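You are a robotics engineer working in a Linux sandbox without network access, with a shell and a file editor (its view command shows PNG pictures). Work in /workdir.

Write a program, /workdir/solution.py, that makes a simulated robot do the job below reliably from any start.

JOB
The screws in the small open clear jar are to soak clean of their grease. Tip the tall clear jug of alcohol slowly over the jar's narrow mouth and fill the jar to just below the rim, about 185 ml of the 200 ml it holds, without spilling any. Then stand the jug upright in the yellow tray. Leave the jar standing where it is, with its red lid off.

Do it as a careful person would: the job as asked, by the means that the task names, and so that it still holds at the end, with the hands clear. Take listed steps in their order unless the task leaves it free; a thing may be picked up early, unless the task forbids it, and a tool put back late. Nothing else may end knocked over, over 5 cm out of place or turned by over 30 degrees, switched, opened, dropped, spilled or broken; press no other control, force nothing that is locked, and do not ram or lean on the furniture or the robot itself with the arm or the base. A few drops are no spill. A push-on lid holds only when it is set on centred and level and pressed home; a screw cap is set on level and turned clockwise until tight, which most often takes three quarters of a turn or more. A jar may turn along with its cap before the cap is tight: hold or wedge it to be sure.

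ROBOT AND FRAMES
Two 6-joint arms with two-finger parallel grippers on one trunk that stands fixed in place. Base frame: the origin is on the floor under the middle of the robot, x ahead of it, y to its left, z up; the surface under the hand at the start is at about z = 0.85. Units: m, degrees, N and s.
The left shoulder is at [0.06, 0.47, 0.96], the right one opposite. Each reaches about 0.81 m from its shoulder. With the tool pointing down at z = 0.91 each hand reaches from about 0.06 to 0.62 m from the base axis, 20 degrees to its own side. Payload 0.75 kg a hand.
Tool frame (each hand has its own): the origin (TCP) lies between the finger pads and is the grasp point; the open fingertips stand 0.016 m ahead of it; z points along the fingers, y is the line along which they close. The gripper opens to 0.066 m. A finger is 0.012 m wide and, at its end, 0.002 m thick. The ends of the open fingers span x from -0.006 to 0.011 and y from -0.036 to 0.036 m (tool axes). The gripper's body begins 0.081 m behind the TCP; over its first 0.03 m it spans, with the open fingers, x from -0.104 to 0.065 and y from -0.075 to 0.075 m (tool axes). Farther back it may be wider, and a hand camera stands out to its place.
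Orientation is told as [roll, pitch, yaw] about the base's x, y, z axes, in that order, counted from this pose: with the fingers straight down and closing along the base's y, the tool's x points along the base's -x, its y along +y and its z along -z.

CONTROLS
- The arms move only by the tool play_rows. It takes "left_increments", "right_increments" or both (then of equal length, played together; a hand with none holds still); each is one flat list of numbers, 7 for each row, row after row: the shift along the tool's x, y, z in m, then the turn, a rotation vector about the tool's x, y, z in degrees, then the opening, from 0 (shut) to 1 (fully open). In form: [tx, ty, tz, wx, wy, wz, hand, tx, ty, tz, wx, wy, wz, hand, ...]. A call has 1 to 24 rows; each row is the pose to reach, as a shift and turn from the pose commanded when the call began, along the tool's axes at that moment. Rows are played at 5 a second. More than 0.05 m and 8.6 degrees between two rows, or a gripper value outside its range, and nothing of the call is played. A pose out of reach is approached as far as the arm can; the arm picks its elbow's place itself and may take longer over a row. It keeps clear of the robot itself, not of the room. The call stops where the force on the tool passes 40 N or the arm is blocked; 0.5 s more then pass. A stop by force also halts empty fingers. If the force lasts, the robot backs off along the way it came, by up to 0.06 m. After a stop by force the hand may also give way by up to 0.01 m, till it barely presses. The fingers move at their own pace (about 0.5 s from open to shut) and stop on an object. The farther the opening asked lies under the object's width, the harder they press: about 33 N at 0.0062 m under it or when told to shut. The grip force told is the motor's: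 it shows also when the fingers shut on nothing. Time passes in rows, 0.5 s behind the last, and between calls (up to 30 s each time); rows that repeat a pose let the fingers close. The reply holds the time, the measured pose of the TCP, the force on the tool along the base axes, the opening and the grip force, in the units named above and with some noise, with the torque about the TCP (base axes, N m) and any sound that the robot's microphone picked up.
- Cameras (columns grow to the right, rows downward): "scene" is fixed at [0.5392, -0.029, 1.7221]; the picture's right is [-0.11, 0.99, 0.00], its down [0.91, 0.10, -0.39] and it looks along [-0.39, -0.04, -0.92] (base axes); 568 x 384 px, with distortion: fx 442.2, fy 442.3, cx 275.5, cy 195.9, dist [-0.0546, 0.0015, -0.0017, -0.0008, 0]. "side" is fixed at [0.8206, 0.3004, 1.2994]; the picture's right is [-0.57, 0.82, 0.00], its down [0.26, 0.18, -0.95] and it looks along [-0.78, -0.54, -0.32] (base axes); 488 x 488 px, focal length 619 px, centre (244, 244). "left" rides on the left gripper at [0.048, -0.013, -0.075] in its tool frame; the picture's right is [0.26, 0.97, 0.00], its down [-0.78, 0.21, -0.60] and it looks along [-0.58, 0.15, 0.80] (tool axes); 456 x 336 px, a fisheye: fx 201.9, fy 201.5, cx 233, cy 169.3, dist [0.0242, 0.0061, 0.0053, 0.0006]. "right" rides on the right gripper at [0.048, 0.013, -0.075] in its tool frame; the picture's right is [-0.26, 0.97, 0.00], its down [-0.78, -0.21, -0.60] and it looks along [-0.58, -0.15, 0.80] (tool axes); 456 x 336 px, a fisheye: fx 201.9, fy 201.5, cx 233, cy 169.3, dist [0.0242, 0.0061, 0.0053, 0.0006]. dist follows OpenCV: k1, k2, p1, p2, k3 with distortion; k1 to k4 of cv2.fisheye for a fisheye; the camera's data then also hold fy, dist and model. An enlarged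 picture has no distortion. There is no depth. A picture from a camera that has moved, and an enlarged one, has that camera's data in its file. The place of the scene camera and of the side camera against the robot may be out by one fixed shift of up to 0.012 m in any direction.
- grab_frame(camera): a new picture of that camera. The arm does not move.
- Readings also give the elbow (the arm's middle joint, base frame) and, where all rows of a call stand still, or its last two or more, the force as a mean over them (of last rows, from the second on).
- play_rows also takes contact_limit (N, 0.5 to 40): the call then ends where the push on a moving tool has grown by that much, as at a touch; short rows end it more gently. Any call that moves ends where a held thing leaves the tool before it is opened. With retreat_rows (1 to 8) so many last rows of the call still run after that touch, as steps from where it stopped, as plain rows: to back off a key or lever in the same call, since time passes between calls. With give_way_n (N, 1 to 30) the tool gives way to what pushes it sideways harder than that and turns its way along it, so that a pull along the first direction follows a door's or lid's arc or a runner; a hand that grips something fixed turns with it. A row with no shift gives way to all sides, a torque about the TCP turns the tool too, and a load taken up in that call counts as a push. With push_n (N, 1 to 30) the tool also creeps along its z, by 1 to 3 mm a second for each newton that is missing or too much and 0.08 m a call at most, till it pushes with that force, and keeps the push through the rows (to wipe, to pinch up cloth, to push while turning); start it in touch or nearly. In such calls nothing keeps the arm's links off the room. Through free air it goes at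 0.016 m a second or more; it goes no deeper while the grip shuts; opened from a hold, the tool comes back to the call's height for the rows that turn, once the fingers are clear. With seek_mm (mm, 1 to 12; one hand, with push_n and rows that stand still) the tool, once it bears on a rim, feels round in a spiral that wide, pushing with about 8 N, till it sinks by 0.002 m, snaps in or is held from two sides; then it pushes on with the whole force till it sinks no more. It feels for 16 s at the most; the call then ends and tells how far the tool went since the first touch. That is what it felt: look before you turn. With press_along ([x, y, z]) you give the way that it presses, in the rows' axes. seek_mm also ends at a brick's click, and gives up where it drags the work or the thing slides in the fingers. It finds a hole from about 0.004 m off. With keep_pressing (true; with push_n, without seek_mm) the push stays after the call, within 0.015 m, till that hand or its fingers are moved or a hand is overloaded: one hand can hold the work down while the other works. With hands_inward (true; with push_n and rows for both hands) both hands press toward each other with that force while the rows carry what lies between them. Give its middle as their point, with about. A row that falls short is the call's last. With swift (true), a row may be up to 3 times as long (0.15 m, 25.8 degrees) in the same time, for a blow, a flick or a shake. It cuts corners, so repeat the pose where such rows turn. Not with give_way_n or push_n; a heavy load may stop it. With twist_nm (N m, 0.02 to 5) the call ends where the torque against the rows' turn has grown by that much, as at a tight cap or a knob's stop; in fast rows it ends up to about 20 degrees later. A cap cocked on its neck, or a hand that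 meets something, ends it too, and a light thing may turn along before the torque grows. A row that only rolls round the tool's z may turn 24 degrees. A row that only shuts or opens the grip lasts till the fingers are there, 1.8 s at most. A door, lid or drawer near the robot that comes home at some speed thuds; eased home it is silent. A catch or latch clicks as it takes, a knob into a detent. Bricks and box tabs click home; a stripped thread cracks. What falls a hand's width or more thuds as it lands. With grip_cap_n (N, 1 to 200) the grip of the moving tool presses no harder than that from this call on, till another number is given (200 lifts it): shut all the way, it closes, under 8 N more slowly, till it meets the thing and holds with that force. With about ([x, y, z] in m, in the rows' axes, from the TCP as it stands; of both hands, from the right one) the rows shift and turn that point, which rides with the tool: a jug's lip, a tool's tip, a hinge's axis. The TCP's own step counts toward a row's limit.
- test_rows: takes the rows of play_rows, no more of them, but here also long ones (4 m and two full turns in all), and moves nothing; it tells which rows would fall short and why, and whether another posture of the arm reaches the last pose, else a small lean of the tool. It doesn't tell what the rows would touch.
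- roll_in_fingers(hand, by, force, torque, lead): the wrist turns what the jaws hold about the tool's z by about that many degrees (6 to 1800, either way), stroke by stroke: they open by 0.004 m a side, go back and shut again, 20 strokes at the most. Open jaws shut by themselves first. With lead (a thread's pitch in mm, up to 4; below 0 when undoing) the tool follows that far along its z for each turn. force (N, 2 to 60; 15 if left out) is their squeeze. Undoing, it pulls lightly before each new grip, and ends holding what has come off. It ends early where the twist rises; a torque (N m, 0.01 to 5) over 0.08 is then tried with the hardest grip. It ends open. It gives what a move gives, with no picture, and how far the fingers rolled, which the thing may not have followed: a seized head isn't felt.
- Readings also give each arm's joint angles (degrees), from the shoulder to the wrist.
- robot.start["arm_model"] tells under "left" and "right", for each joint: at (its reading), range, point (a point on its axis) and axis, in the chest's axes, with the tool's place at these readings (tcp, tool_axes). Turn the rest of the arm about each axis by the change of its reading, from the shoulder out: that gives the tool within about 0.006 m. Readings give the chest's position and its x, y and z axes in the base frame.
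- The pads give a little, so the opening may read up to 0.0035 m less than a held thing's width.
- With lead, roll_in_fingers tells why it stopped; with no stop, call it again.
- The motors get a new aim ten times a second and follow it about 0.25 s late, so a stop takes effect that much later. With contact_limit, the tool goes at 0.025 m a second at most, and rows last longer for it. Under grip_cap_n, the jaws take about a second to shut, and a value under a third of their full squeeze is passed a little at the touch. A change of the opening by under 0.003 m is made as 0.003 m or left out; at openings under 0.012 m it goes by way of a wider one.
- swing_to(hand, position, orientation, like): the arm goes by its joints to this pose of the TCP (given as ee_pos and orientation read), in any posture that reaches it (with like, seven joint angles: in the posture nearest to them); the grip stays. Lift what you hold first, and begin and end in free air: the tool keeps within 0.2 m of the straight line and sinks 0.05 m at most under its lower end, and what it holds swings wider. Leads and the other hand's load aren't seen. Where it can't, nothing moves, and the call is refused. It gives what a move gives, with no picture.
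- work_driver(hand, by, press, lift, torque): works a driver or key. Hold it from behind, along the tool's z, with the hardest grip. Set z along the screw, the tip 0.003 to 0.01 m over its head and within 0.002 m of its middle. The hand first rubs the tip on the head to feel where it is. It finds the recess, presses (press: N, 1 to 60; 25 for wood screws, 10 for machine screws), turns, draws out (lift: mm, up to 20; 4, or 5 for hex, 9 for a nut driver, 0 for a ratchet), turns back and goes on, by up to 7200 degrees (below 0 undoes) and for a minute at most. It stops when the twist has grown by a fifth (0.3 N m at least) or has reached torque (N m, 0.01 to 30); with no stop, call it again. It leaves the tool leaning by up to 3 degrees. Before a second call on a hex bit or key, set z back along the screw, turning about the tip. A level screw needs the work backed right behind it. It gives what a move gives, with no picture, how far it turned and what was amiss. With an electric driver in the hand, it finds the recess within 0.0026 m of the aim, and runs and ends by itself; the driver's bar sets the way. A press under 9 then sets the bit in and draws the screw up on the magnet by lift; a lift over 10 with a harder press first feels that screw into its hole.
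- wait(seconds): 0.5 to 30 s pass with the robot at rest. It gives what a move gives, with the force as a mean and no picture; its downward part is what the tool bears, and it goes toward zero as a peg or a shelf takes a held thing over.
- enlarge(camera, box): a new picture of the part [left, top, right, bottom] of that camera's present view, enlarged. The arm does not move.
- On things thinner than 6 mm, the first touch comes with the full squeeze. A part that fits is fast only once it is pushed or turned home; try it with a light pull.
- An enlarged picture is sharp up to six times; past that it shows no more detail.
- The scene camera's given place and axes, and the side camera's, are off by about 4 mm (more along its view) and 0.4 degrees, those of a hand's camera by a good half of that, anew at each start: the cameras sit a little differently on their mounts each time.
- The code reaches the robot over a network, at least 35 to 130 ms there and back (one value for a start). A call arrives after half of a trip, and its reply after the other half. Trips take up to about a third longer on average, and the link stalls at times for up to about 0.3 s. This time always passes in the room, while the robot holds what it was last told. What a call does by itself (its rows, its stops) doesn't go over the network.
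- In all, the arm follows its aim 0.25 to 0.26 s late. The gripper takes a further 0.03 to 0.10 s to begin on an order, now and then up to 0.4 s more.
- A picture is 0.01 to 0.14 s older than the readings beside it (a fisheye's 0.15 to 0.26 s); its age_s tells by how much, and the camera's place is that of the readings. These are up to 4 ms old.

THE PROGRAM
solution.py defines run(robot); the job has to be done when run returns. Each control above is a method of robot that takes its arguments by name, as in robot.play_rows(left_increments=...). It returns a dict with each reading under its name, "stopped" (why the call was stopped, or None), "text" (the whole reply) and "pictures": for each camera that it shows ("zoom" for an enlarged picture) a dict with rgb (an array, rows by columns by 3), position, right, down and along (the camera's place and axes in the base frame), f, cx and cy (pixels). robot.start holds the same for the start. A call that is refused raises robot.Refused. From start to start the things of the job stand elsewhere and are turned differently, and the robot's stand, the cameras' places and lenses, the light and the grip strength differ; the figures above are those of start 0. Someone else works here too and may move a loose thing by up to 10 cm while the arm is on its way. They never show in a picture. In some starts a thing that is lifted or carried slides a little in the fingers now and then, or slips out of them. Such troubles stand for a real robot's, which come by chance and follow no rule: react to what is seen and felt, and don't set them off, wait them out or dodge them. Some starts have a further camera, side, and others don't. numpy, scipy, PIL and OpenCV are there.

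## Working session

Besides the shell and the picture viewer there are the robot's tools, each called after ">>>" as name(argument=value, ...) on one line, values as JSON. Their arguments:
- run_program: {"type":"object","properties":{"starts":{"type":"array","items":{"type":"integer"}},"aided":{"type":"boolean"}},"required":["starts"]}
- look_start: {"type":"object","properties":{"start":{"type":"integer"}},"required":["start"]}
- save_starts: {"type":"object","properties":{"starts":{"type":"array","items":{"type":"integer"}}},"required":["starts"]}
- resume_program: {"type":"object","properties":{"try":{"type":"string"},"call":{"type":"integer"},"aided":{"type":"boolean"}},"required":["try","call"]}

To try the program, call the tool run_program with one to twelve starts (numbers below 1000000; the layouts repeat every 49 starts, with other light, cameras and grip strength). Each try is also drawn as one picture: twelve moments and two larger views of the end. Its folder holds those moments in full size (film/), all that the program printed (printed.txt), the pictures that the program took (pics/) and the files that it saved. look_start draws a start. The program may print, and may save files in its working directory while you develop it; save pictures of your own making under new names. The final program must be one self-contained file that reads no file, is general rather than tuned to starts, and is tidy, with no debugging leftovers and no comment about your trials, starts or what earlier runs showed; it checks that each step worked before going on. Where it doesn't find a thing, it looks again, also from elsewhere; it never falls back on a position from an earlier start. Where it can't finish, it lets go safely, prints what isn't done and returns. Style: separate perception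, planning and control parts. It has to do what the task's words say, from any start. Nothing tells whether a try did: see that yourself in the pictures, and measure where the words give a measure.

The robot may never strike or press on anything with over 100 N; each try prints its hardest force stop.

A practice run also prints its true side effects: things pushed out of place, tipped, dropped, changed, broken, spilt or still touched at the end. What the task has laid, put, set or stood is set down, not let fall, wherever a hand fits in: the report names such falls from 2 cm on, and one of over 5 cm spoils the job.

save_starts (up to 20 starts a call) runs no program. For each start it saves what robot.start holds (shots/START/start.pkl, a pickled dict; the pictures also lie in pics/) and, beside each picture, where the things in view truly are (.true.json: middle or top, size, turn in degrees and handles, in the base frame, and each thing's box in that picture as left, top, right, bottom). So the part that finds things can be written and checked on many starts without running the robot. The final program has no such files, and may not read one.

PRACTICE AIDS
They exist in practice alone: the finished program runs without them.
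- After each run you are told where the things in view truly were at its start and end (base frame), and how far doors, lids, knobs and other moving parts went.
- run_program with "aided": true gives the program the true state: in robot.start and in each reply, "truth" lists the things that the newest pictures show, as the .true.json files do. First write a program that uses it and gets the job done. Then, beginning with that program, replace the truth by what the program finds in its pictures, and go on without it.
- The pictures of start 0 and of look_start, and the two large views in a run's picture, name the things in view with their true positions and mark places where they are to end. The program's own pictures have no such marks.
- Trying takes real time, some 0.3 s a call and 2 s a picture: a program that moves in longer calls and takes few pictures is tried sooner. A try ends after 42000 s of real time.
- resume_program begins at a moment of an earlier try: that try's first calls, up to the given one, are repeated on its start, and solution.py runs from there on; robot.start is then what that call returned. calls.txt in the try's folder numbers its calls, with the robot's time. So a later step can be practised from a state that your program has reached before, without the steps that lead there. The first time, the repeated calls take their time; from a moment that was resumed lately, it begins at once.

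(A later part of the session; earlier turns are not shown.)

>>> run_program(starts=[4,53,102,151,200,249,298,347,396,445,494,543], aided=true)

```text
start 4: the program ran to its end; ended at 136 s after 112 calls; force stops 0; side effects: spilled 1 ml, and the words allow no drop; picture: runs/010_start4/film.png
truly, at the start (base frame, m): alcohol jug middle [0.425, -0.221, 0.91], turned -38.0 degrees; screw jar middle [0.405, -0.068, 0.891], turned -16.0 degrees; kitting tray floor top [0.275, -0.118, 0.853], turned -90.0 degrees; hub bearing middle [0.56, 0.36, 0.875], slid to 0.0 (shut 0.0, open 0.006); cable lug middle [0.562, 0.555, 0.856], turned -78.0 degrees; wheel hub middle [0.56, 0.36, 0.861], turned -90.0 degrees; lid middle [0.35, 0.25, 0.857], turned -90.0 degrees; power bank middle [0.55, -0.27, 0.86], turned 10.0 degrees; cable lug middle [0.55, 0.63, 0.856], turned -90.0 degrees; hub bearing middle [0.58, 0.275, 0.875], slid to 0.0 (shut 0.0, open 0.006); wheel hub middle [0.58, 0.275, 0.861], turned -90.0 degrees; crimper ram middle [0.78, 0.42, 1.014], slid to -0.0 (shut 0.0, open 0.047); battery drawer middle [0.39, -0.321, 0.743], slid to 0.0 (shut 0.0, open 0.32); kitting tray middle [0.275, -0.118, 0.865], turned -90.0 degrees; crimper lever middle [0.806, 0.377, 1.125], turned to -0.0 degrees (shut 0.0, open 75.0); power bank middle [0.56, -0.12, 0.86], turned -10.0 degrees
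truly, at the end (base frame, m): alcohol jug middle [0.275, -0.115, 0.914], turned -2.0 degrees; screw jar middle [0.405, -0.068, 0.891], turned -16.0 degrees; kitting tray floor top [0.275, -0.118, 0.853], turned -90.0 degrees; lid middle [0.35, 0.25, 0.857], turned -90.0 degrees; hub bearing middle [0.56, 0.36, 0.875], slid to 0.0 (shut 0.0, open 0.006)
truly, parts that move: hub bearing slides from 0 (shut) to 6 (open) mm: 0 at the start, 0 to 0 on the way, 0 at the end; crimper ram slides from 0 (shut) to 47 (open) mm: -0 at the start, -0 to -0 on the way, -0 at the end; battery drawer slides from 0 (shut) to 320 (open) mm: 0 at the start, 0 to 0 on the way, 0 at the end; crimper lever turns from 0 (shut) to 75 (open) degrees: -0 at the start, -0 to -0 on the way, -0 at the end; wheel drawer slides from 0 (shut) to 320 (open) mm: 0 at the start, 0 to 0 on the way, 0 at the end; load stand ram slides from 0 (shut) to 60 (open) mm: -0 at the start, -0 to -0 on the way, -0 at the end; load stand zero button slides from 0 (shut) to 3 (open) mm: -0 at the start, -0 to -0 on the way, -0 at the end; load stand lever turns from 0 (shut) to 75 (open) degrees: -0 at the start, -0 to -0 on the way, -0 at the end
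Starting again, because the jug has slid in the fingers
Done: the jar is filled and the jug stands in the tray.

start 53: the program ran to its end; ended at 94 s after 79 calls; force stops 0; side effects: none; picture: runs/010_start53/film.png
truly, at the start (base frame, m): alcohol jug middle [0.425, -0.221, 0.91], turned -38.0 degrees; screw jar middle [0.405, -0.068, 0.891], turned -16.0 degrees; kitting tray floor top [0.275, -0.118, 0.853], turned -90.0 degrees; hub bearing middle [0.56, 0.36, 0.875], slid to 0.0 (shut 0.0, open 0.006); kitting tray middle [0.275, -0.118, 0.865], turned -90.0 degrees; cable lug middle [0.562, 0.555, 0.856], turned -78.0 degrees; wheel hub middle [0.56, 0.36, 0.861], turned -90.0 degrees; lid middle [0.35, 0.25, 0.857], turned -90.0 degrees; cable lug middle [0.55, 0.63, 0.856], turned -90.0 degrees; power bank middle [0.55, -0.27, 0.86], turned 10.0 degrees; hub bearing middle [0.58, 0.275, 0.875], slid to 0.0 (shut 0.0, open 0.006); wheel hub middle [0.58, 0.275, 0.861], turned -90.0 degrees; crimper ram middle [0.78, 0.42, 1.014], slid to -0.0 (shut 0.0, open 0.047); battery drawer middle [0.39, -0.321, 0.743], slid to 0.0 (shut 0.0, open 0.32); power bank middle [0.56, -0.12, 0.86], turned -10.0 degrees; crimper lever middle [0.806, 0.377, 1.125], turned to -0.0 degrees (shut 0.0, open 75.0)
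truly, at the end (base frame, m): alcohol jug middle [0.27, -0.11, 0.914], turned -14.0 degrees; screw jar middle [0.405, -0.068, 0.891], turned -16.0 degrees; kitting tray floor top [0.275, -0.118, 0.853], turned -90.0 degrees; lid middle [0.35, 0.25, 0.857], turned -90.0 degrees; hub bearing middle [0.56, 0.36, 0.875], slid to 0.0 (shut 0.0, open 0.006)
truly, parts that move: hub bearing slides from 0 (shut) to 6 (open) mm: 0 at the start, 0 to 0 on the way, 0 at the end; crimper ram slides from 0 (shut) to 47 (open) mm: -0 at the start, -0 to -0 on the way, -0 at the end; battery drawer slides from 0 (shut) to 320 (open) mm: 0 at the start, 0 to 0 on the way, 0 at the end; crimper lever turns from 0 (shut) to 75 (open) degrees: -0 at the start, -0 to -0 on the way, -0 at the end; wheel drawer slides from 0 (shut) to 320 (open) mm: 0 at the start, 0 to 0 on the way, 0 at the end; load stand ram slides from 0 (shut) to 60 (open) mm: -0 at the start, -0 to -0 on the way, -0 at the end; load stand zero button slides from 0 (shut) to 3 (open) mm: -0 at the start, -0 to -0 on the way, -0 at the end; load stand lever turns from 0 (shut) to 75 (open) degrees: -0 at the start, -0 to -0 on the way, -0 at the end
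Done: the jar is filled and the jug stands in the tray.

start 102: the program ran to its end; ended at 25 s after 22 calls; force stops 0; side effects: spilled 4 ml or g; spilled 4 ml, and the words allow no drop; something was spilt; picture: runs/010_start102/film.png
truly, at the start (base frame, m): alcohol jug middle [0.425, -0.221, 0.91], turned -38.0 degrees; screw jar middle [0.405, -0.068, 0.891], turned -16.0 degrees; kitting tray floor top [0.275, -0.118, 0.853], turned -90.0 degrees; hub bearing middle [0.56, 0.36, 0.875], slid to 0.0 (shut 0.0, open 0.006); kitting tray middle [0.275, -0.118, 0.865], turned -90.0 degrees; cable lug middle [0.562, 0.555, 0.856], turned -78.0 degrees; wheel hub middle [0.56, 0.36, 0.861], turned -90.0 degrees; lid middle [0.35, 0.25, 0.857], turned -90.0 degrees; cable lug middle [0.55, 0.63, 0.856], turned -90.0 degrees; power bank middle [0.55, -0.27, 0.86], turned 10.0 degrees; hub bearing middle [0.58, 0.275, 0.875], slid to 0.0 (shut 0.0, open 0.006); wheel hub middle [0.58, 0.275, 0.861], turned -90.0 degrees; power bank middle [0.56, -0.12, 0.86], turned -10.0 degrees; crimper ram middle [0.78, 0.42, 1.014], slid to -0.0 (shut 0.0, open 0.047); battery drawer middle [0.39, -0.321, 0.743], slid to 0.0 (shut 0.0, open 0.32); crimper lever middle [0.806, 0.377, 1.125], turned to -0.0 degrees (shut 0.0, open 75.0)
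truly, at the end (base frame, m): alcohol jug middle [0.403, -0.178, 0.91], turned -20.0 degrees; screw jar middle [0.405, -0.068, 0.891], turned -16.0 degrees; kitting tray floor top [0.275, -0.118, 0.853], turned -90.0 degrees; kitting tray middle [0.275, -0.118, 0.865], turned -90.0 degrees; power bank middle [0.55, -0.27, 0.86], turned 10.0 degrees; power bank middle [0.56, -0.12, 0.86], turned -10.0 degrees; battery drawer middle [0.39, -0.321, 0.743], slid to 0.0 (shut 0.0, open 0.32); test cube middle [0.58, 0.03, 0.865], turned -105.0 degrees; test cube middle [0.55, 0.1, 0.865], turned -80.0 degrees; load stand ram middle [0.77, -0.18, 1.03], slid to -0.0 (shut 0.0, open 0.06); lid middle [0.35, 0.25, 0.857], turned -90.0 degrees; load stand zero button middle [0.743, -0.063, 0.886], slid to -0.0 (shut 0.0, open 0.003); wheel drawer middle [0.39, -0.321, 0.648], slid to 0.0 (shut 0.0, open 0.32); load stand lever middle [0.796, -0.223, 1.155], turned to -0.0 degrees (shut 0.0, open 75.0); stepper motor middle [0.74, -0.4, 0.88], turned -80.0 degrees; hub bearing middle [0.56, 0.36, 0.875], slid to 0.0 (shut 0.0, open 0.006)
truly, parts that move: hub bearing slides from 0 (shut) to 6 (open) mm: 0 at the start, 0 to 0 on the way, 0 at the end; crimper ram slides from 0 (shut) to 47 (open) mm: -0 at the start, -0 to -0 on the way, -0 at the end; battery drawer slides from 0 (shut) to 320 (open) mm: 0 at the start, 0 to 0 on the way, 0 at the end; crimper lever turns from 0 (shut) to 75 (open) degrees: -0 at the start, -0 to -0 on the way, -0 at the end; wheel drawer slides from 0 (shut) to 320 (open) mm: 0 at the start, 0 to 0 on the way, 0 at the end; load stand ram slides from 0 (shut) to 60 (open) mm: -0 at the start, -0 to -0 on the way, -0 at the end; load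 stand zero button slides from 0 (shut) to 3 (open) mm: -0 at the start, -0 to -0 on the way, -0 at the end; load stand lever turns from 0 (shut) to 75 (open) degrees: -0 at the start, -0 to -0 on the way, -0 at the end
Starting again, because the right arm was stopped (stopped in row 6 (right hand): the held thing left the tool; the commanded pose is now the measured one)
the measured one)

During handling of the above exception, another exception occurred:

Traceback (most recent call last):
  File "solution.py", line 1621, in run
    try: _run(robot)
         ~~~~^^^^^^^
  File "solution.py", line 1545, in run
    job.recover()
    ~~~~~~~~~~~^^
  File "solution.py", line 1531, in recover
    carrier.track()
    ~~~~~~~~~~~~~^^
  File "solution.py", line 1577, in g
    try: r=f(*a,**k)
           ~^^^^^^^^
  File "solution.py", line 1235, in track
    raise Setback("the jug is no longer in the fingers")
<run_path>.Setback: the jug is no longer in the fingers

start 151: the program ran to its end; ended at 117 s after 85 calls; force stops 0; side effects: spilled 4 ml, and the words allow no drop; picture: runs/010_start151/film.png
truly, at the start (base frame, m): alcohol jug middle [0.425, -0.221, 0.91], turned -38.0 degrees; screw jar middle [0.405, -0.068, 0.891], turned -16.0 degrees; kitting tray floor top [0.275, -0.118, 0.853], turned -90.0 degrees; kitting tray middle [0.275, -0.118, 0.865], turned -90.0 degrees; hub bearing middle [0.56, 0.36, 0.875], slid to 0.0 (shut 0.0, open 0.006); cable lug middle [0.562, 0.555, 0.856], turned -78.0 degrees; wheel hub middle [0.56, 0.36, 0.861], turned -90.0 degrees; lid middle [0.35, 0.25, 0.857], turned -90.0 degrees; cable lug middle [0.55, 0.63, 0.856], turned -90.0 degrees; hub bearing middle [0.58, 0.275, 0.875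], slid to 0.0 (shut 0.0, open 0.006); wheel hub middle [0.58, 0.275, 0.861], turned -90.0 degrees; power bank middle [0.55, -0.27, 0.86], turned 10.0 degrees; crimper ram middle [0.78, 0.42, 1.014], slid to -0.0 (shut 0.0, open 0.047); power bank middle [0.56, -0.12, 0.86], turned -10.0 degrees; crimper lever middle [0.806, 0.377, 1.125], turned to -0.0 degrees (shut 0.0, open 75.0); battery drawer middle [0.39, -0.321, 0.743], slid to 0.0 (shut 0.0, open 0.32)
truly, at the end (base frame, m): alcohol jug middle [0.271, -0.11, 0.914], turned -16.0 degrees; screw jar middle [0.405, -0.068, 0.891], turned -16.0 degrees; kitting tray floor top [0.275, -0.118, 0.853], turned -90.0 degrees; lid middle [0.35, 0.25, 0.857], turned -90.0 degrees; hub bearing middle [0.56, 0.36, 0.875], slid to 0.0 (shut 0.0, open 0.006)
truly, parts that move: hub bearing slides from 0 (shut) to 6 (open) mm: 0 at the start, 0 to 0 on the way, 0 at the end; crimper ram slides from 0 (shut) to 47 (open) mm: -0 at the start, -0 to -0 on the way, -0 at the end; crimper lever turns from 0 (shut) to 75 (open) degrees: -0 at the start, -0 to -0 on the way, -0 at the end; battery drawer slides from 0 (shut) to 320 (open) mm: 0 at the start, 0 to 0 on the way, 0 at the end; wheel drawer slides from 0 (shut) to 320 (open) mm: 0 at the start, 0 to 0 on the way, 0 at the end; load stand ram slides from 0 (shut) to 60 (open) mm: -0 at the start, -0 to -0 on the way, -0 at the end; load stand zero button slides from 0 (shut) to 3 (open) mm: -0 at the start, -0 to -0 on the way, -0 at the end; load stand lever turns from 0 (shut) to 75 (open) degrees: -0 at the start, -0 to -0 on the way, -0 at the end
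Done: the jar is filled and the jug stands in the tray.

start 200: the program ran to its end; ended at 94 s after 77 calls; force stops 0; side effects: none; picture: runs/010_start200/film.png
truly, at the start (base frame, m): alcohol jug middle [0.425, -0.221, 0.91], turned -38.0 degrees; screw jar middle [0.405, -0.068, 0.891], turned -16.0 degrees; kitting tray floor top [0.275, -0.118, 0.853], turned -90.0 degrees; hub bearing middle [0.56, 0.36, 0.875], slid to 0.0 (shut 0.0, open 0.006); kitting tray middle [0.275, -0.118, 0.865], turned -90.0 degrees; cable lug middle [0.562, 0.555, 0.856], turned -78.0 degrees; wheel hub middle [0.56, 0.36, 0.861], turned -90.0 degrees; lid middle [0.35, 0.25, 0.857], turned -90.0 degrees; cable lug middle [0.55, 0.63, 0.856], turned -90.0 degrees; power bank middle [0.55, -0.27, 0.86], turned 10.0 degrees; hub bearing middle [0.58, 0.275, 0.875], slid to 0.0 (shut 0.0, open 0.006); wheel hub middle [0.58, 0.275, 0.861], turned -90.0 degrees; crimper ram middle [0.78, 0.42, 1.014], slid to -0.0 (shut 0.0, open 0.047); battery drawer middle [0.39, -0.321, 0.743], slid to 0.0 (shut 0.0, open 0.32); power bank middle [0.56, -0.12, 0.86], turned -10.0 degrees; crimper lever middle [0.806, 0.377, 1.125], turned to -0.0 degrees (shut 0.0, open 75.0)
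truly, at the end (base frame, m): alcohol jug middle [0.271, -0.114, 0.914], turned -14.0 degrees; screw jar middle [0.405, -0.068, 0.891], turned -16.0 degrees; kitting tray floor top [0.275, -0.118, 0.853], turned -90.0 degrees; lid middle [0.35, 0.25, 0.857], turned -90.0 degrees; hub bearing middle [0.56, 0.36, 0.875], slid to 0.0 (shut 0.0, open 0.006)
truly, parts that move: hub bearing slides from 0 (shut) to 6 (open) mm: 0 at the start, 0 to 0 on the way, 0 at the end; crimper ram slides from 0 (shut) to 47 (open) mm: -0 at the start, -0 to -0 on the way, -0 at the end; battery drawer slides from 0 (shut) to 320 (open) mm: 0 at the start, 0 to 0 on the way, 0 at the end; crimper lever turns from 0 (shut) to 75 (open) degrees: -0 at the start, -0 to -0 on the way, -0 at the end; wheel drawer slides from 0 (shut) to 320 (open) mm: 0 at the start, 0 to 0 on the way, 0 at the end; load stand ram slides from 0 (shut) to 60 (open) mm: -0 at the start, -0 to -0 on the way, -0 at the end; load stand zero button slides from 0 (shut) to 3 (open) mm: -0 at the start, -0 to -0 on the way, -0 at the end; load stand lever turns from 0 (shut) to 75 (open) degrees: -0 at the start, -0 to -0 on the way, -0 at the end
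Done: the jar is filled and the jug stands in the tray.

start 249: the program ran to its end; ended at 98 s after 80 calls; force stops 0; side effects: spilled 2 ml, and the words allow no drop; picture: runs/010_start249/film.png
truly, at the start (base frame, m): alcohol jug middle [0.425, -0.221, 0.91], turned -38.0 degrees; screw jar middle [0.405, -0.068, 0.891], turned -16.0 degrees; kitting tray floor top [0.275, -0.118, 0.853], turned -90.0 degrees; hub bearing middle [0.56, 0.36, 0.875], slid to 0.0 (shut 0.0, open 0.006); kitting tray middle [0.275, -0.118, 0.865], turned -90.0 degrees; cable lug middle [0.562, 0.555, 0.856], turned -78.0 degrees; wheel hub middle [0.56, 0.36, 0.861], turned -90.0 degrees; lid middle [0.35, 0.25, 0.857], turned -90.0 degrees; cable lug middle [0.55, 0.63, 0.856], turned -90.0 degrees; power bank middle [0.55, -0.27, 0.86], turned 10.0 degrees; hub bearing middle [0.58, 0.275, 0.875], slid to 0.0 (shut 0.0, open 0.006); wheel hub middle [0.58, 0.275, 0.861], turned -90.0 degrees; power bank middle [0.56, -0.12, 0.86], turned -10.0 degrees; crimper ram middle [0.78, 0.42, 1.014], slid to -0.0 (shut 0.0, open 0.047); battery drawer middle [0.39, -0.321, 0.743], slid to 0.0 (shut 0.0, open 0.32); crimper lever middle [0.806, 0.377, 1.125], turned to -0.0 degrees (shut 0.0, open 75.0)
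truly, at the end (base frame, m): alcohol jug middle [0.266, -0.111, 0.914], turned -11.0 degrees; screw jar middle [0.405, -0.068, 0.891], turned -16.0 degrees; kitting tray floor top [0.275, -0.118, 0.853], turned -90.0 degrees; lid middle [0.35, 0.25, 0.857], turned -90.0 degrees; hub bearing middle [0.56, 0.36, 0.875], slid to 0.0 (shut 0.0, open 0.006)
truly, parts that move: hub bearing slides from 0 (shut) to 6 (open) mm: 0 at the start, 0 to 0 on the way, 0 at the end; crimper ram slides from 0 (shut) to 47 (open) mm: -0 at the start, -0 to -0 on the way, -0 at the end; battery drawer slides from 0 (shut) to 320 (open) mm: 0 at the start, 0 to 0 on the way, 0 at the end; crimper lever turns from 0 (shut) to 75 (open) degrees: -0 at the start, -0 to -0 on the way, -0 at the end; wheel drawer slides from 0 (shut) to 320 (open) mm: 0 at the start, 0 to 0 on the way, 0 at the end; load stand ram slides from 0 (shut) to 60 (open) mm: -0 at the start, -0 to -0 on the way, -0 at the end; load stand zero button slides from 0 (shut) to 3 (open) mm: -0 at the start, -0 to -0 on the way, -0 at the end; load stand lever turns from 0 (shut) to 75 (open) degrees: -0 at the start, -0 to -0 on the way, -0 at the end
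Done: the jar is filled and the jug stands in the tray.

start 298: the program ran to its end; ended at 103 s after 78 calls; force stops 0; side effects: none; picture: runs/010_start298/film.png
truly, at the start (base frame, m): alcohol jug middle [0.425, -0.221, 0.91], turned -38.0 degrees; screw jar middle [0.405, -0.068, 0.891], turned -16.0 degrees; kitting tray floor top [0.275, -0.118, 0.853], turned -90.0 degrees; hub bearing middle [0.56, 0.36, 0.875], slid to 0.0 (shut 0.0, open 0.006); kitting tray middle [0.275, -0.118, 0.865], turned -90.0 degrees; cable lug middle [0.562, 0.555, 0.856], turned -78.0 degrees; wheel hub middle [0.56, 0.36, 0.861], turned -90.0 degrees; lid middle [0.35, 0.25, 0.857], turned -90.0 degrees; cable lug middle [0.55, 0.63, 0.856], turned -90.0 degrees; power bank middle [0.55, -0.27, 0.86], turned 10.0 degrees; hub bearing middle [0.58, 0.275, 0.875], slid to 0.0 (shut 0.0, open 0.006); wheel hub middle [0.58, 0.275, 0.861], turned -90.0 degrees; crimper ram middle [0.78, 0.42, 1.014], slid to -0.0 (shut 0.0, open 0.047); power bank middle [0.56, -0.12, 0.86], turned -10.0 degrees; battery drawer middle [0.39, -0.321, 0.743], slid to 0.0 (shut 0.0, open 0.32); crimper lever middle [0.806, 0.377, 1.125], turned to -0.0 degrees (shut 0.0, open 75.0)
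truly, at the end (base frame, m): alcohol jug middle [0.264, -0.11, 0.914], turned -16.0 degrees; screw jar middle [0.405, -0.068, 0.891], turned -16.0 degrees; kitting tray floor top [0.275, -0.118, 0.853], turned -90.0 degrees; lid middle [0.35, 0.25, 0.857], turned -90.0 degrees; hub bearing middle [0.56, 0.36, 0.875], slid to 0.0 (shut 0.0, open 0.006)
truly, parts that move: hub bearing slides from 0 (shut) to 6 (open) mm: 0 at the start, 0 to 0 on the way, 0 at the end; crimper ram slides from 0 (shut) to 47 (open) mm: -0 at the start, -0 to -0 on the way, -0 at the end; battery drawer slides from 0 (shut) to 320 (open) mm: 0 at the start, 0 to 0 on the way, 0 at the end; crimper lever turns from 0 (shut) to 75 (open) degrees: -0 at the start, -0 to -0 on the way, -0 at the end; wheel drawer slides from 0 (shut) to 320 (open) mm: 0 at the start, 0 to 0 on the way, 0 at the end; load stand ram slides from 0 (shut) to 60 (open) mm: -0 at the start, -0 to -0 on the way, -0 at the end; load stand zero button slides from 0 (shut) to 3 (open) mm: -0 at the start, -0 to -0 on the way, -0 at the end; load stand lever turns from 0 (shut) to 75 (open) degrees: -0 at the start, -0 to -0 on the way, -0 at the end
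Done: the jar is filled and the jug stands in the tray.

start 347: the program ran to its end; ended at 98 s after 80 calls; force stops 0; side effects: spilled 1 ml, and the words allow no drop; picture: runs/010_start347/film.png
truly, at the start (base frame, m): alcohol jug middle [0.425, -0.221, 0.91], turned -38.0 degrees; screw jar middle [0.405, -0.068, 0.891], turned -16.0 degrees; kitting tray floor top [0.275, -0.118, 0.853], turned -90.0 degrees; kitting tray middle [0.275, -0.118, 0.865], turned -90.0 degrees; hub bearing middle [0.56, 0.36, 0.875], slid to 0.0 (shut 0.0, open 0.006); cable lug middle [0.562, 0.555, 0.856], turned -78.0 degrees; wheel hub middle [0.56, 0.36, 0.861], turned -90.0 degrees; lid middle [0.35, 0.25, 0.857], turned -90.0 degrees; cable lug middle [0.55, 0.63, 0.856], turned -90.0 degrees; hub bearing middle [0.58, 0.275, 0.875], slid to 0.0 (shut 0.0, open 0.006); wheel hub middle [0.58, 0.275, 0.861], turned -90.0 degrees; power bank middle [0.55, -0.27, 0.86], turned 10.0 degrees; crimper ram middle [0.78, 0.42, 1.014], slid to -0.0 (shut 0.0, open 0.047); power bank middle [0.56, -0.12, 0.86], turned -10.0 degrees; crimper lever middle [0.806, 0.377, 1.125], turned to -0.0 degrees (shut 0.0, open 75.0); battery drawer middle [0.39, -0.321, 0.743], slid to 0.0 (shut 0.0, open 0.32)
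truly, at the end (base frame, m): alcohol jug middle [0.264, -0.112, 0.914], turned -17.0 degrees; screw jar middle [0.405, -0.068, 0.891], turned -16.0 degrees; kitting tray floor top [0.275, -0.118, 0.853], turned -90.0 degrees; lid middle [0.35, 0.25, 0.857], turned -90.0 degrees; hub bearing middle [0.56, 0.36, 0.875], slid to 0.0 (shut 0.0, open 0.006)
truly, parts that move: hub bearing slides from 0 (shut) to 6 (open) mm: 0 at the start, 0 to 0 on the way, 0 at the end; crimper ram slides from 0 (shut) to 47 (open) mm: -0 at the start, -0 to -0 on the way, -0 at the end; crimper lever turns from 0 (shut) to 75 (open) degrees: -0 at the start, -0 to -0 on the way, -0 at the end; battery drawer slides from 0 (shut) to 320 (open) mm: 0 at the start, 0 to 0 on the way, 0 at the end; wheel drawer slides from 0 (shut) to 320 (open) mm: 0 at the start, 0 to 0 on the way, 0 at the end; load stand ram slides from 0 (shut) to 60 (open) mm: -0 at the start, -0 to -0 on the way, -0 at the end; load stand zero button slides from 0 (shut) to 3 (open) mm: -0 at the start, -0 to -0 on the way, -0 at the end; load stand lever turns from 0 (shut) to 75 (open) degrees: -0 at the start, -0 to -0 on the way, -0 at the end
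Done: the jar is filled and the jug stands in the tray.

start 396: the program ran to its end; ended at 96 s after 77 calls; force stops 0; side effects: none; picture: runs/010_start396/film.png
truly, at the start (base frame, m): alcohol jug middle [0.425, -0.221, 0.91], turned -38.0 degrees; screw jar middle [0.405, -0.068, 0.891], turned -16.0 degrees; kitting tray floor top [0.275, -0.118, 0.853], turned -90.0 degrees; kitting tray middle [0.275, -0.118, 0.865], turned -90.0 degrees; hub bearing middle [0.56, 0.36, 0.875], slid to 0.0 (shut 0.0, open 0.006); cable lug middle [0.562, 0.555, 0.856], turned -78.0 degrees; wheel hub middle [0.56, 0.36, 0.861], turned -90.0 degrees; lid middle [0.35, 0.25, 0.857], turned -90.0 degrees; cable lug middle [0.55, 0.63, 0.856], turned -90.0 degrees; hub bearing middle [0.58, 0.275, 0.875], slid to 0.0 (shut 0.0, open 0.006); wheel hub middle [0.58, 0.275, 0.861], turned -90.0 degrees; power bank middle [0.55, -0.27, 0.86], turned 10.0 degrees; crimper ram middle [0.78, 0.42, 1.014], slid to -0.0 (shut 0.0, open 0.047); power bank middle [0.56, -0.12, 0.86], turned -10.0 degrees; crimper lever middle [0.806, 0.377, 1.125], turned to -0.0 degrees (shut 0.0, open 75.0); battery drawer middle [0.39, -0.321, 0.743], slid to 0.0 (shut 0.0, open 0.32)
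truly, at the end (base frame, m): alcohol jug middle [0.268, -0.108, 0.914], turned -15.0 degrees; screw jar middle [0.405, -0.068, 0.891], turned -16.0 degrees; kitting tray floor top [0.275, -0.118, 0.853], turned -90.0 degrees; lid middle [0.35, 0.25, 0.857], turned -90.0 degrees; hub bearing middle [0.56, 0.36, 0.875], slid to 0.0 (shut 0.0, open 0.006)
truly, parts that move: hub bearing slides from 0 (shut) to 6 (open) mm: 0 at the start, 0 to 0 on the way, 0 at the end; crimper ram slides from 0 (shut) to 47 (open) mm: -0 at the start, -0 to -0 on the way, -0 at the end; crimper lever turns from 0 (shut) to 75 (open) degrees: -0 at the start, -0 to -0 on the way, -0 at the end; battery drawer slides from 0 (shut) to 320 (open) mm: 0 at the start, 0 to 0 on the way, 0 at the end; wheel drawer slides from 0 (shut) to 320 (open) mm: 0 at the start, 0 to 0 on the way, 0 at the end; load stand ram slides from 0 (shut) to 60 (open) mm: -0 at the start, -0 to -0 on the way, -0 at the end; load stand zero button slides from 0 (shut) to 3 (open) mm: -0 at the start, -0 to -0 on the way, -0 at the end; load stand lever turns from 0 (shut) to 75 (open) degrees: -0 at the start, -0 to -0 on the way, -0 at the end
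Done: the jar is filled and the jug stands in the tray.

start 445: the program ran to its end; ended at 93 s after 77 calls; force stops 0; side effects: none; picture: runs/010_start445/film.png
truly, at the start (base frame, m): alcohol jug middle [0.425, -0.221, 0.91], turned -38.0 degrees; screw jar middle [0.405, -0.068, 0.891], turned -16.0 degrees; kitting tray floor top [0.275, -0.118, 0.853], turned -90.0 degrees; kitting tray middle [0.275, -0.118, 0.865], turned -90.0 degrees; hub bearing middle [0.56, 0.36, 0.875], slid to 0.0 (shut 0.0, open 0.006); cable lug middle [0.562, 0.555, 0.856], turned -78.0 degrees; wheel hub middle [0.56, 0.36, 0.861], turned -90.0 degrees; lid middle [0.35, 0.25, 0.857], turned -90.0 degrees; cable lug middle [0.55, 0.63, 0.856], turned -90.0 degrees; hub bearing middle [0.58, 0.275, 0.875], slid to 0.0 (shut 0.0, open 0.006); wheel hub middle [0.58, 0.275, 0.861], turned -90.0 degrees; power bank middle [0.55, -0.27, 0.86], turned 10.0 degrees; crimper ram middle [0.78, 0.42, 1.014], slid to -0.0 (shut 0.0, open 0.047); power bank middle [0.56, -0.12, 0.86], turned -10.0 degrees; crimper lever middle [0.806, 0.377, 1.125], turned to -0.0 degrees (shut 0.0, open 75.0); battery drawer middle [0.39, -0.321, 0.743], slid to 0.0 (shut 0.0, open 0.32)
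truly, at the end (base frame, m): alcohol jug middle [0.274, -0.111, 0.914], turned -15.0 degrees; screw jar middle [0.405, -0.068, 0.891], turned -16.0 degrees; kitting tray floor top [0.275, -0.118, 0.853], turned -90.0 degrees; lid middle [0.35, 0.25, 0.857], turned -90.0 degrees; hub bearing middle [0.56, 0.36, 0.875], slid to 0.0 (shut 0.0, open 0.006)
truly, parts that move: hub bearing slides from 0 (shut) to 6 (open) mm: 0 at the start, 0 to 0 on the way, 0 at the end; crimper ram slides from 0 (shut) to 47 (open) mm: -0 at the start, -0 to -0 on the way, -0 at the end; crimper lever turns from 0 (shut) to 75 (open) degrees: -0 at the start, -0 to -0 on the way, -0 at the end; battery drawer slides from 0 (shut) to 320 (open) mm: 0 at the start, 0 to 0 on the way, 0 at the end; wheel drawer slides from 0 (shut) to 320 (open) mm: 0 at the start, 0 to 0 on the way, 0 at the end; load stand ram slides from 0 (shut) to 60 (open) mm: -0 at the start, -0 to -0 on the way, -0 at the end; load stand zero button slides from 0 (shut) to 3 (open) mm: -0 at the start, -0 to -0 on the way, -0 at the end; load stand lever turns from 0 (shut) to 75 (open) degrees: -0 at the start, -0 to -0 on the way, -0 at the end
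Done: the jar is filled and the jug stands in the tray.

start 494: the program ran to its end; ended at 178 s after 145 calls; force stops 0; side effects: none; picture: runs/010_start494/film.png
truly, at the start (base frame, m): alcohol jug middle [0.425, -0.221, 0.91], turned -38.0 degrees; screw jar middle [0.405, -0.068, 0.891], turned -16.0 degrees; kitting tray floor top [0.275, -0.118, 0.853], turned -90.0 degrees; hub bearing middle [0.56, 0.36, 0.875], slid to 0.0 (shut 0.0, open 0.006); kitting tray middle [0.275, -0.118, 0.865], turned -90.0 degrees; cable lug middle [0.562, 0.555, 0.856], turned -78.0 degrees; wheel hub middle [0.56, 0.36, 0.861], turned -90.0 degrees; lid middle [0.35, 0.25, 0.857], turned -90.0 degrees; cable lug middle [0.55, 0.63, 0.856], turned -90.0 degrees; hub bearing middle [0.58, 0.275, 0.875], slid to 0.0 (shut 0.0, open 0.006); power bank middle [0.55, -0.27, 0.86], turned 10.0 degrees; wheel hub middle [0.58, 0.275, 0.861], turned -90.0 degrees; crimper ram middle [0.78, 0.42, 1.014], slid to -0.0 (shut 0.0, open 0.047); battery drawer middle [0.39, -0.321, 0.743], slid to 0.0 (shut 0.0, open 0.32); power bank middle [0.56, -0.12, 0.86], turned -10.0 degrees; crimper lever middle [0.806, 0.377, 1.125], turned to -0.0 degrees (shut 0.0, open 75.0)
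truly, at the end (base frame, m): alcohol jug middle [0.268, -0.11, 0.914], turned -14.0 degrees; screw jar middle [0.405, -0.068, 0.891], turned -16.0 degrees; kitting tray floor top [0.275, -0.118, 0.853], turned -90.0 degrees; lid middle [0.35, 0.25, 0.857], turned -90.0 degrees; hub bearing middle [0.56, 0.36, 0.875], slid to 0.0 (shut 0.0, open 0.006)
truly, parts that move: hub bearing slides from 0 (shut) to 6 (open) mm: 0 at the start, 0 to 0 on the way, 0 at the end; crimper ram slides from 0 (shut) to 47 (open) mm: -0 at the start, -0 to -0 on the way, -0 at the end; battery drawer slides from 0 (shut) to 320 (open) mm: 0 at the start, 0 to 0 on the way, 0 at the end; crimper lever turns from 0 (shut) to 75 (open) degrees: -0 at the start, -0 to -0 on the way, -0 at the end; wheel drawer slides from 0 (shut) to 320 (open) mm: 0 at the start, 0 to 0 on the way, 0 at the end; load stand ram slides from 0 (shut) to 60 (open) mm: -0 at the start, -0 to -0 on the way, -0 at the end; load stand zero button slides from 0 (shut) to 3 (open) mm: -0 at the start, -0 to -0 on the way, -0 at the end; frame drawer slides from 0 (shut) to 320 (open) mm: 0 at the start, 0 to 0 on the way, 0 at the end
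Starting again, because the jug has slid in the fingers
Starting again, because the jug has slid in the fingers
Done: the jar is filled and the jug stands in the tray.

start 543: the program ran to its end; ended at 97 s after 107 calls; force stops 0; side effects: spilled 1 ml, and the words allow no drop; picture: runs/010_start543/film.png
truly, at the start (base frame, m): alcohol jug middle [0.425, -0.221, 0.91], turned -38.0 degrees; screw jar middle [0.405, -0.068, 0.891], turned -16.0 degrees; kitting tray floor top [0.275, -0.118, 0.853], turned -90.0 degrees; hub bearing middle [0.56, 0.36, 0.875], slid to 0.0 (shut 0.0, open 0.006); kitting tray middle [0.275, -0.118, 0.865], turned -90.0 degrees; cable lug middle [0.562, 0.555, 0.856], turned -78.0 degrees; wheel hub middle [0.56, 0.36, 0.861], turned -90.0 degrees; lid middle [0.35, 0.25, 0.857], turned -90.0 degrees; cable lug middle [0.55, 0.63, 0.856], turned -90.0 degrees; power bank middle [0.55, -0.27, 0.86], turned 10.0 degrees; hub bearing middle [0.58, 0.275, 0.875], slid to 0.0 (shut 0.0, open 0.006); wheel hub middle [0.58, 0.275, 0.861], turned -90.0 degrees; power bank middle [0.56, -0.12, 0.86], turned -10.0 degrees; crimper ram middle [0.78, 0.42, 1.014], slid to -0.0 (shut 0.0, open 0.047); battery drawer middle [0.39, -0.321, 0.743], slid to 0.0 (shut 0.0, open 0.32); crimper lever middle [0.806, 0.377, 1.125], turned to -0.0 degrees (shut 0.0, open 75.0)
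truly, at the end (base frame, m): alcohol jug middle [0.272, -0.111, 0.914], turned -14.0 degrees; screw jar middle [0.405, -0.068, 0.891], turned -16.0 degrees; kitting tray floor top [0.275, -0.118, 0.853], turned -90.0 degrees; lid middle [0.35, 0.25, 0.857], turned -90.0 degrees; hub bearing middle [0.56, 0.36, 0.875], slid to 0.0 (shut 0.0, open 0.006)
truly, parts that move: hub bearing slides from 0 (shut) to 6 (open) mm: 0 at the start, 0 to 0 on the way, 0 at the end; crimper ram slides from 0 (shut) to 47 (open) mm: -0 at the start, -0 to -0 on the way, -0 at the end; battery drawer slides from 0 (shut) to 320 (open) mm: 0 at the start, 0 to 0 on the way, 0 at the end; crimper lever turns from 0 (shut) to 75 (open) degrees: -0 at the start, -0 to -0 on the way, -0 at the end; wheel drawer slides from 0 (shut) to 320 (open) mm: 0 at the start, 0 to 0 on the way, 0 at the end; load stand ram slides from 0 (shut) to 60 (open) mm: -0 at the start, -0 to -0 on the way, -0 at the end; load stand zero button slides from 0 (shut) to 3 (open) mm: -0 at the start, -0 to -0 on the way, -0 at the end; load stand lever turns from 0 (shut) to 75 (open) degrees: -0 at the start, -0 to -0 on the way, -0 at the end
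Done: the jar is filled and the jug stands in the tray.
```

```bash
cd /workdir; for s in 4 53 151 200 249 298 347 396 445 494; do echo == $s; grep -e measure -e style -e 'cut at' -e reach_for -e split runs/010_start$s/log.txt | sed 's/ *(0\.[0-9]*s)//; s/measure//; s/exp \[[^]]*\]//' | cut -c1-170; done
```

```text
== 4
  0.0 #0 style ('A', 2, 2, (6, 0, -6), 3, 165, 24, 0)
 12.1 #11 reach_for offset [-7.6 13.  -3.9] up [ 0.0299 -0.0243  0.9993] V 265
 37.2 #34  1  obs [  9.6  -1.8  48.7  46.2] 0.53 -> [  9.8  -0.9  48.4  46.2] gap 13.3 true 46 votes -1.8 -0.5 -0.9 (sc a 11.7 q 0.35)
 39.8 #38  1  obs [  5.1  -1.4  36.4  50.3] 0.53 -> [  5.1  -0.7  36.3  50.3] gap 10.6 true 50 votes -1.4 -1.0 -1.1 (sc a 5.7 q 0.33)
 41.9 #42  1  obs [  5.6  -2.8  25.0  53.0] 0.58 -> [  5.6  -1.7  24.9  53.1] gap 3.2 true 53 votes -2.8 -0.5 -2.4 (sc a 6.5 q 0.35)
 47.7 #45  1  obs [  0.1  -3.2  16.1  62.4] 0.59 -> [  0.6   0.8  15.5  62.6] gap 3.2 true 63
 53.3 #48  1  obs [ -7.2   1.6  11.3  72.2] 0.52 -> [ -7.7  -0.5  12.2  72.3] gap 7.2 true 72
 56.5 #49 cut at 75.5 model 163
 56.5 #51  1  obs [ -5.8  -2.0  17.1  64.6] 0.49 -> [ -5.8  -2.4  16.8  64.5] gap 7.9 true 64
102.4 #83 reach_for offset [-8.  12.5 -4. ] up [ 0.0296 -0.0244  0.9993] V 91
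== 53
  0.0 #0 style ('B', 4, 4, (3, -4, -8), 3, 165, 24, 0)
 12.3 #11 reach_for offset [-9.5 -8.1 -1.8] up [ 0.0328 -0.0219  0.9992] V 301
 39.2 #36  1  obs [  3.3   0.3  52.8  42.4] 0.44 -> [  3.0  -0.7  53.1  42.4] gap 17.5 true 43 votes 0.3 - -1.7 (sc a 4.5 q 0.41)
 41.9 #40  1  obs [  3.3  -2.3  36.6  46.5] 0.49 -> [  3.1  -1.9  36.8  46.4] gap 9.2 true 46 votes -2.3 -2.5 -3.2 (sc a 4.1 q 0.44)
 44.0 #44  1  obs [  2.2  -2.1  27.7  48.8] 0.53 -> [  2.3  -0.5  27.4  48.9] gap 4.3 true 49 votes -2.1 -0.5 -1.2 (sc a 3.2 q 0.44)
 49.8 #47  1  obs [ -6.3  -2.6  11.7  67.6] 0.52 -> [ -6.2  -0.3  11.5  67.8] gap 4.4 true 68
 52.7 #48 cut at 72.6 model 160
 52.7 #50  1  obs [ -7.6  -6.1  18.1  61.9] 0.44 -> [ -7.0  -1.9  16.9  61.8] gap 7.4 true 62
== 151
  0.0 #0 style ('D', 1, 1, (6, 3, 0), 3, 165, 24, 0)
 13.7 #11 reach_for offset [-2.7 -8.9  2.6] up [ 0.0335 -0.0198  0.9992] V 260
 41.0 #34  1  obs [  5.9  -1.7  53.7  46.1] 0.46 -> [  6.1  -1.1  53.5  46.3] gap 19.7 true 46 votes -1.7 -0.5 -1.1 (sc a 7.0 q 0.43)
 44.1 #38  1  obs [  5.2  -0.4  35.6  50.9] 0.49 -> [  5.2  -0.0  35.8  50.8] gap 10.5 true 51 votes -0.4 0.0 -1.0 (sc a 6.7 q 0.41)
 46.5 #42  1  obs [  6.1  -3.9  25.8  53.4] 0.56 -> [  6.3  -1.1  25.1  53.5] gap 3.2 true 53 votes -3.9 -0.5 -1.9 (sc a 7.9 q 0.40)
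 52.6 #45  1  obs [  5.0  -4.1  21.0  58.1] 0.53 -> [  5.4  -0.4  19.9  58.2] gap 2.4 true 58
 58.5 #48  1  obs [  2.1  -4.6  19.2  63.0] 0.51 -> [  2.7  -0.2  17.8  63.2] gap 4.8 true 63
 64.3 #51  1  obs [  0.8  -5.6  16.8  67.4] 0.49 -> [  1.4  -0.7  15.4  67.5] gap 5.4 true 68
 70.2 #54  1  obs [ -1.8  -4.9  11.8  72.4] 0.51 -> [ -1.1  -0.3  10.5  72.5] gap 4.0 true 72
 74.8 #55 cut at 75.3 model 164
 74.8 #57  1  obs [ -0.5  -6.7  23.9  64.3] 0.43 -> [  0.2  -0.5  21.8  64.3] gap 10.0 true 64
== 200
  0.0 #0 style ('E', 8, 2, (4, 0, -4), 3, 165, 24, 0)
 12.4 #11 reach_for offset [ 0.2 12.9 -1.9] up [ 0.0316 -0.0265  0.9991] V 258
 37.7 #34  1  obs [  1.7  -2.2  51.1  47.2] 0.38 -> [  2.1  -0.8  50.6  47.1] gap 20.9 true 47 votes -2.2 -0.5 -0.8 (sc a 2.9 q 0.42)
 40.2 #38  1  obs [  3.5  -3.0  33.3  51.1] 0.53 -> [  3.8   0.1  32.8  51.1] gap 9.2 true 51 votes -3.0 -0.5 2.6 (sc a 4.6 q 0.40)
 42.3 #42  1  obs [  2.2  -5.6  25.2  53.4] 0.58 -> [  2.8  -1.0  24.0  53.6] gap 4.3 true 53 votes -5.6 -1.5 -0.3 (sc a 3.4 q 0.43)
 48.0 #45  1  obs [ -4.5  -6.1  13.8  70.6] 0.56 -> [ -3.5   0.3  12.7  70.8] gap 5.9 true 71
 52.6 #46 cut at 76.4 model 163
 52.6 #48  1  obs [ -5.0  -7.4  18.5  65.1] 0.51 -> [ -3.9  -0.4  16.4  65.0] gap 7.0 true 65
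== 249
  0.0 #0 style ('F', 2, 2, (6, 0, -6), 10, 165, 24, 0)
 12.4 #11 reach_for offset [-1.8  9.8  1.5] up [ 0.0333 -0.0228  0.9992] V 263
 38.0 #34  1  obs [  4.4  -4.2  60.0  46.4] 0.42 -> [  4.5  -4.0  60.0  46.5] gap 25.8 true 46 votes -4.2 - -3.7 (sc a 6.2 q 0.46)
 40.6 #38  1  obs [  4.8  -4.0  46.5  50.3] 0.46 -> [  5.2  -1.2  46.0  50.4] gap 18.4 true 50 votes -4.0 -2.0 -1.0 (sc a 7.1 q 0.44)
 42.9 #42  1  obs [  5.2  -3.6  34.1  53.4] 0.53 -> [  5.4  -1.7  33.7  53.5] gap 10.8 true 53 votes -3.6 -2.5 -1.6 (sc a 6.5 q 0.45)
 48.7 #45  1  obs [ -0.7  -2.0  25.9  63.6] 0.48 -> [ -0.2   0.7  25.5  63.5] gap 13.2 true 63
 54.3 #48  1  obs [ -6.4   0.5  19.8  73.1] 0.44 -> [ -6.7  -1.1  20.4  73.3] gap 15.2 true 73
 57.1 #49 cut at 75.7 model 164
 57.1 #51  1  obs [ -6.2  -5.9  27.1  64.6] 0.43 -> [ -5.4  -0.8  25.5  64.6] gap 15.8 true 64
== 298
  0.0 #0 style ('G', 2, 2, (6, 0, -6), 0.5, 165, 24, 0)
 12.9 #11 reach_for offset [ 2.4 -9.7  0.1] up [ 0.0311 -0.0259  0.9992] V 246
 40.0 #34  1  obs [  5.6  -3.6  52.8  49.7] 0.41 -> [  6.1  -1.6  52.2  49.3] gap 21.7 true 49 votes -3.6 - 0.3 (sc a 7.6 q 0.52)
 45.2 #38  1  obs [  5.1  -1.9  31.6  53.3] 0.53 -> [  5.3   0.4  31.0  52.8] gap 8.2 true 53 votes -1.9 0.0 0.5 (sc a 6.7 q 0.55)
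 47.4 #42  1  obs [  5.9  -1.8  20.8  55.4] 0.58 -> [  5.8  -1.4  20.8  55.2] gap 1.1 true 55 votes -1.8 -1.5 -1.8 (sc a 7.4 q 0.56)
 53.3 #45  1  obs [  0.9  -5.2  15.9  65.2] 0.58 -> [  1.4  -1.3  15.2  65.2] gap 4.0 true 64
 59.1 #48  1  obs [ -5.7  -4.5  10.1  74.5] 0.57 -> [ -4.9   0.7   8.8  74.6] gap 4.0 true 74
 62.3 #49 cut at 77.4 model 163
 62.3 #51  1  obs [ -6.5  -3.0  13.6  66.1] 0.57 -> [ -6.1  -1.0  12.5  66.2] gap 4.8 true 66
== 347
  0.0 #0 style ('H', 2, 2, (0, 0, 0), 3, 165, 24, 0)
 13.0 #11 reach_for offset [-4.9 11.2 -3. ] up [ 0.0323 -0.0241  0.9992] V 279
 38.2 #34  1  obs [  2.3  -6.2  41.2  44.4] 0.58 -> [  3.7  -0.5  39.4  44.2] gap 9.0 true 44 votes -6.2 -0.5 0.1 (sc a 2.7 q 0.41)
 40.9 #38  1  obs [ -1.1  -5.2  39.1  49.0] 0.54 -> [ -0.5   0.8  37.6  48.9] gap 14.0 true 49 votes -5.2 1.5 -0.0 (sc a -2.9 q 0.42)
 43.1 #42  1  obs [ -1.9  -6.2  24.8  51.6] 0.61 -> [ -1.3  -0.2  23.2  51.7] gap 4.9 true 52 votes -6.2 0.0 -0.6 (sc a -2.3 q 0.43)
 48.8 #45  1  obs [ -0.6  -6.4  17.1  61.2] 0.60 -> [  0.1  -0.4  15.6  61.3] gap 2.9 true 61
 54.5 #48  1  obs [ -0.1  -7.2  16.3  70.7] 0.60 -> [  0.7   0.2  14.7  70.9] gap 6.7 true 71
 57.7 #49 cut at 74.1 model 165
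 57.7 #51  1  obs [  4.0  32.6  16.4  63.5] 0.57 -> [ -0.7  -1.9  25.4  63.4] gap 13.2 true 63
== 396
  0.0 #0 style ('I', 4, 4, (2, 0, -2), 3, 165, 24, 0)
 13.4 #11 reach_for offset [-8.3  3.7  0.7] up [ 0.0318 -0.0206  0.9993] V 242
 39.7 #34  1  obs [  2.4  -0.9  41.4  48.5] 0.50 -> [  2.6  -0.2  41.2  48.4] gap 14.5 true 48 votes -0.9 - 0.5 (sc a 3.7 q 0.44)
 42.7 #38  1  obs [  1.6  -3.4  31.4  52.5] 0.58 -> [  1.9   0.6  30.3  52.5] gap 9.4 true 52 votes -3.4 1.0 -0.1 (sc a 2.3 q 0.43)
 44.9 #42  1  obs [  0.6  -7.2  22.4  55.5] 0.60 -> [  1.1  -2.1  20.8  55.7] gap 3.9 true 55 votes -7.2 -1.5 -2.8 (sc a 1.1 q 0.45)
 50.8 #45  1  obs [ -4.8  -8.1  12.9  74.6] 0.64 -> [ -3.7  -0.1  11.1  74.8] gap 6.1 true 74
 53.5 #46 cut at 78.8 model 161
 53.5 #48  1  obs [ -3.1  -6.7  14.8  67.5] 0.62 -> [ -2.1  -0.6  12.8  67.5] gap 4.2 true 67
== 445
  0.0 #0 style ('J', 2, 2, (6, 0, -6), 3, 35, 24, 0)
 13.2 #11 reach_for offset [-10.5   2.9  -0.6] up [ 0.0312 -0.026   0.9992] V 294
 38.9 #34  1  obs [  4.9  -2.0  52.8  42.5] 0.47 -> [  5.7   1.3  51.7  42.5] gap 14.7 true 42 votes -2.0 2.5 1.3 (sc a 5.9 q 0.48)
 42.0 #38  1  obs [  5.6  -1.6  39.2  47.1] 0.53 -> [  6.0   0.0  38.9  46.9] gap 9.3 true 47 votes -1.6 0.5 -0.2 (sc a 6.7 q 0.45)
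 44.5 #42  1  obs [  3.9  -3.9  27.6  50.1] 0.59 -> [  4.4  -0.5  26.7  50.2] gap 3.4 true 50 votes -3.9 0.0 -1.0 (sc a 4.6 q 0.39)
 50.3 #45  1  obs [  0.3  -4.6  18.6  59.2] 0.58 -> [  0.9   0.0  17.5  59.4] gap 3.2 true 59
 52.0 #46 cut at 59.4 model 41
 52.0 #48  1  obs [  0.5  -5.8  33.3  48.8] 0.53 -> [  1.0  -2.2  31.9  48.7] gap 8.4 true 49
== 494
  0.0 #0 style ('K', 6, 6, (4, 0, -6), 3, 35, 24, 0)
 12.6 #11 reach_for offset [ -3.2 -15.8  -0.4] up [ 0.0308 -0.0189  0.9993] V 239
 60.3 #47 reach_for offset [ -2.7 -16.8  -1.1] up [ 0.0339 -0.0157  0.9993] V 244
 87.8 #72  1  obs [  5.5   2.6  45.0  47.4] 0.52 -> [  5.6   3.3  44.8  47.4] gap 14.4 true 48 votes 2.6 5.0 3.3 (sc a 7.6 q 0.41)
 91.0 #76  1  obs [  3.8  -2.0  33.6  52.6] 0.53 -> [  3.9   0.1  33.1  52.6] gap 10.5 true 53 votes -2.0 1.0 -0.4 (sc a 5.7 q 0.37)
 93.2 #80  1  obs [  2.9  -2.4  23.2  55.0] 0.60 -> [  3.0  -1.2  22.9  55.0] gap 4.2 true 55 votes -2.4 -0.5 -1.6 (sc a 4.3 q 0.37)
 96.9 #81 cut at 65.8 model 27
 96.9 #83  1  obs [  1.7  -3.4  28.2  55.1] 0.51 -> [  1.7  -1.9  27.8  55.1] gap 9.0 true 55
142.9 #115 reach_for offset [ -2.9 -16.7  -0.8] up [ 0.0304 -0.014   0.9994] V 211
```

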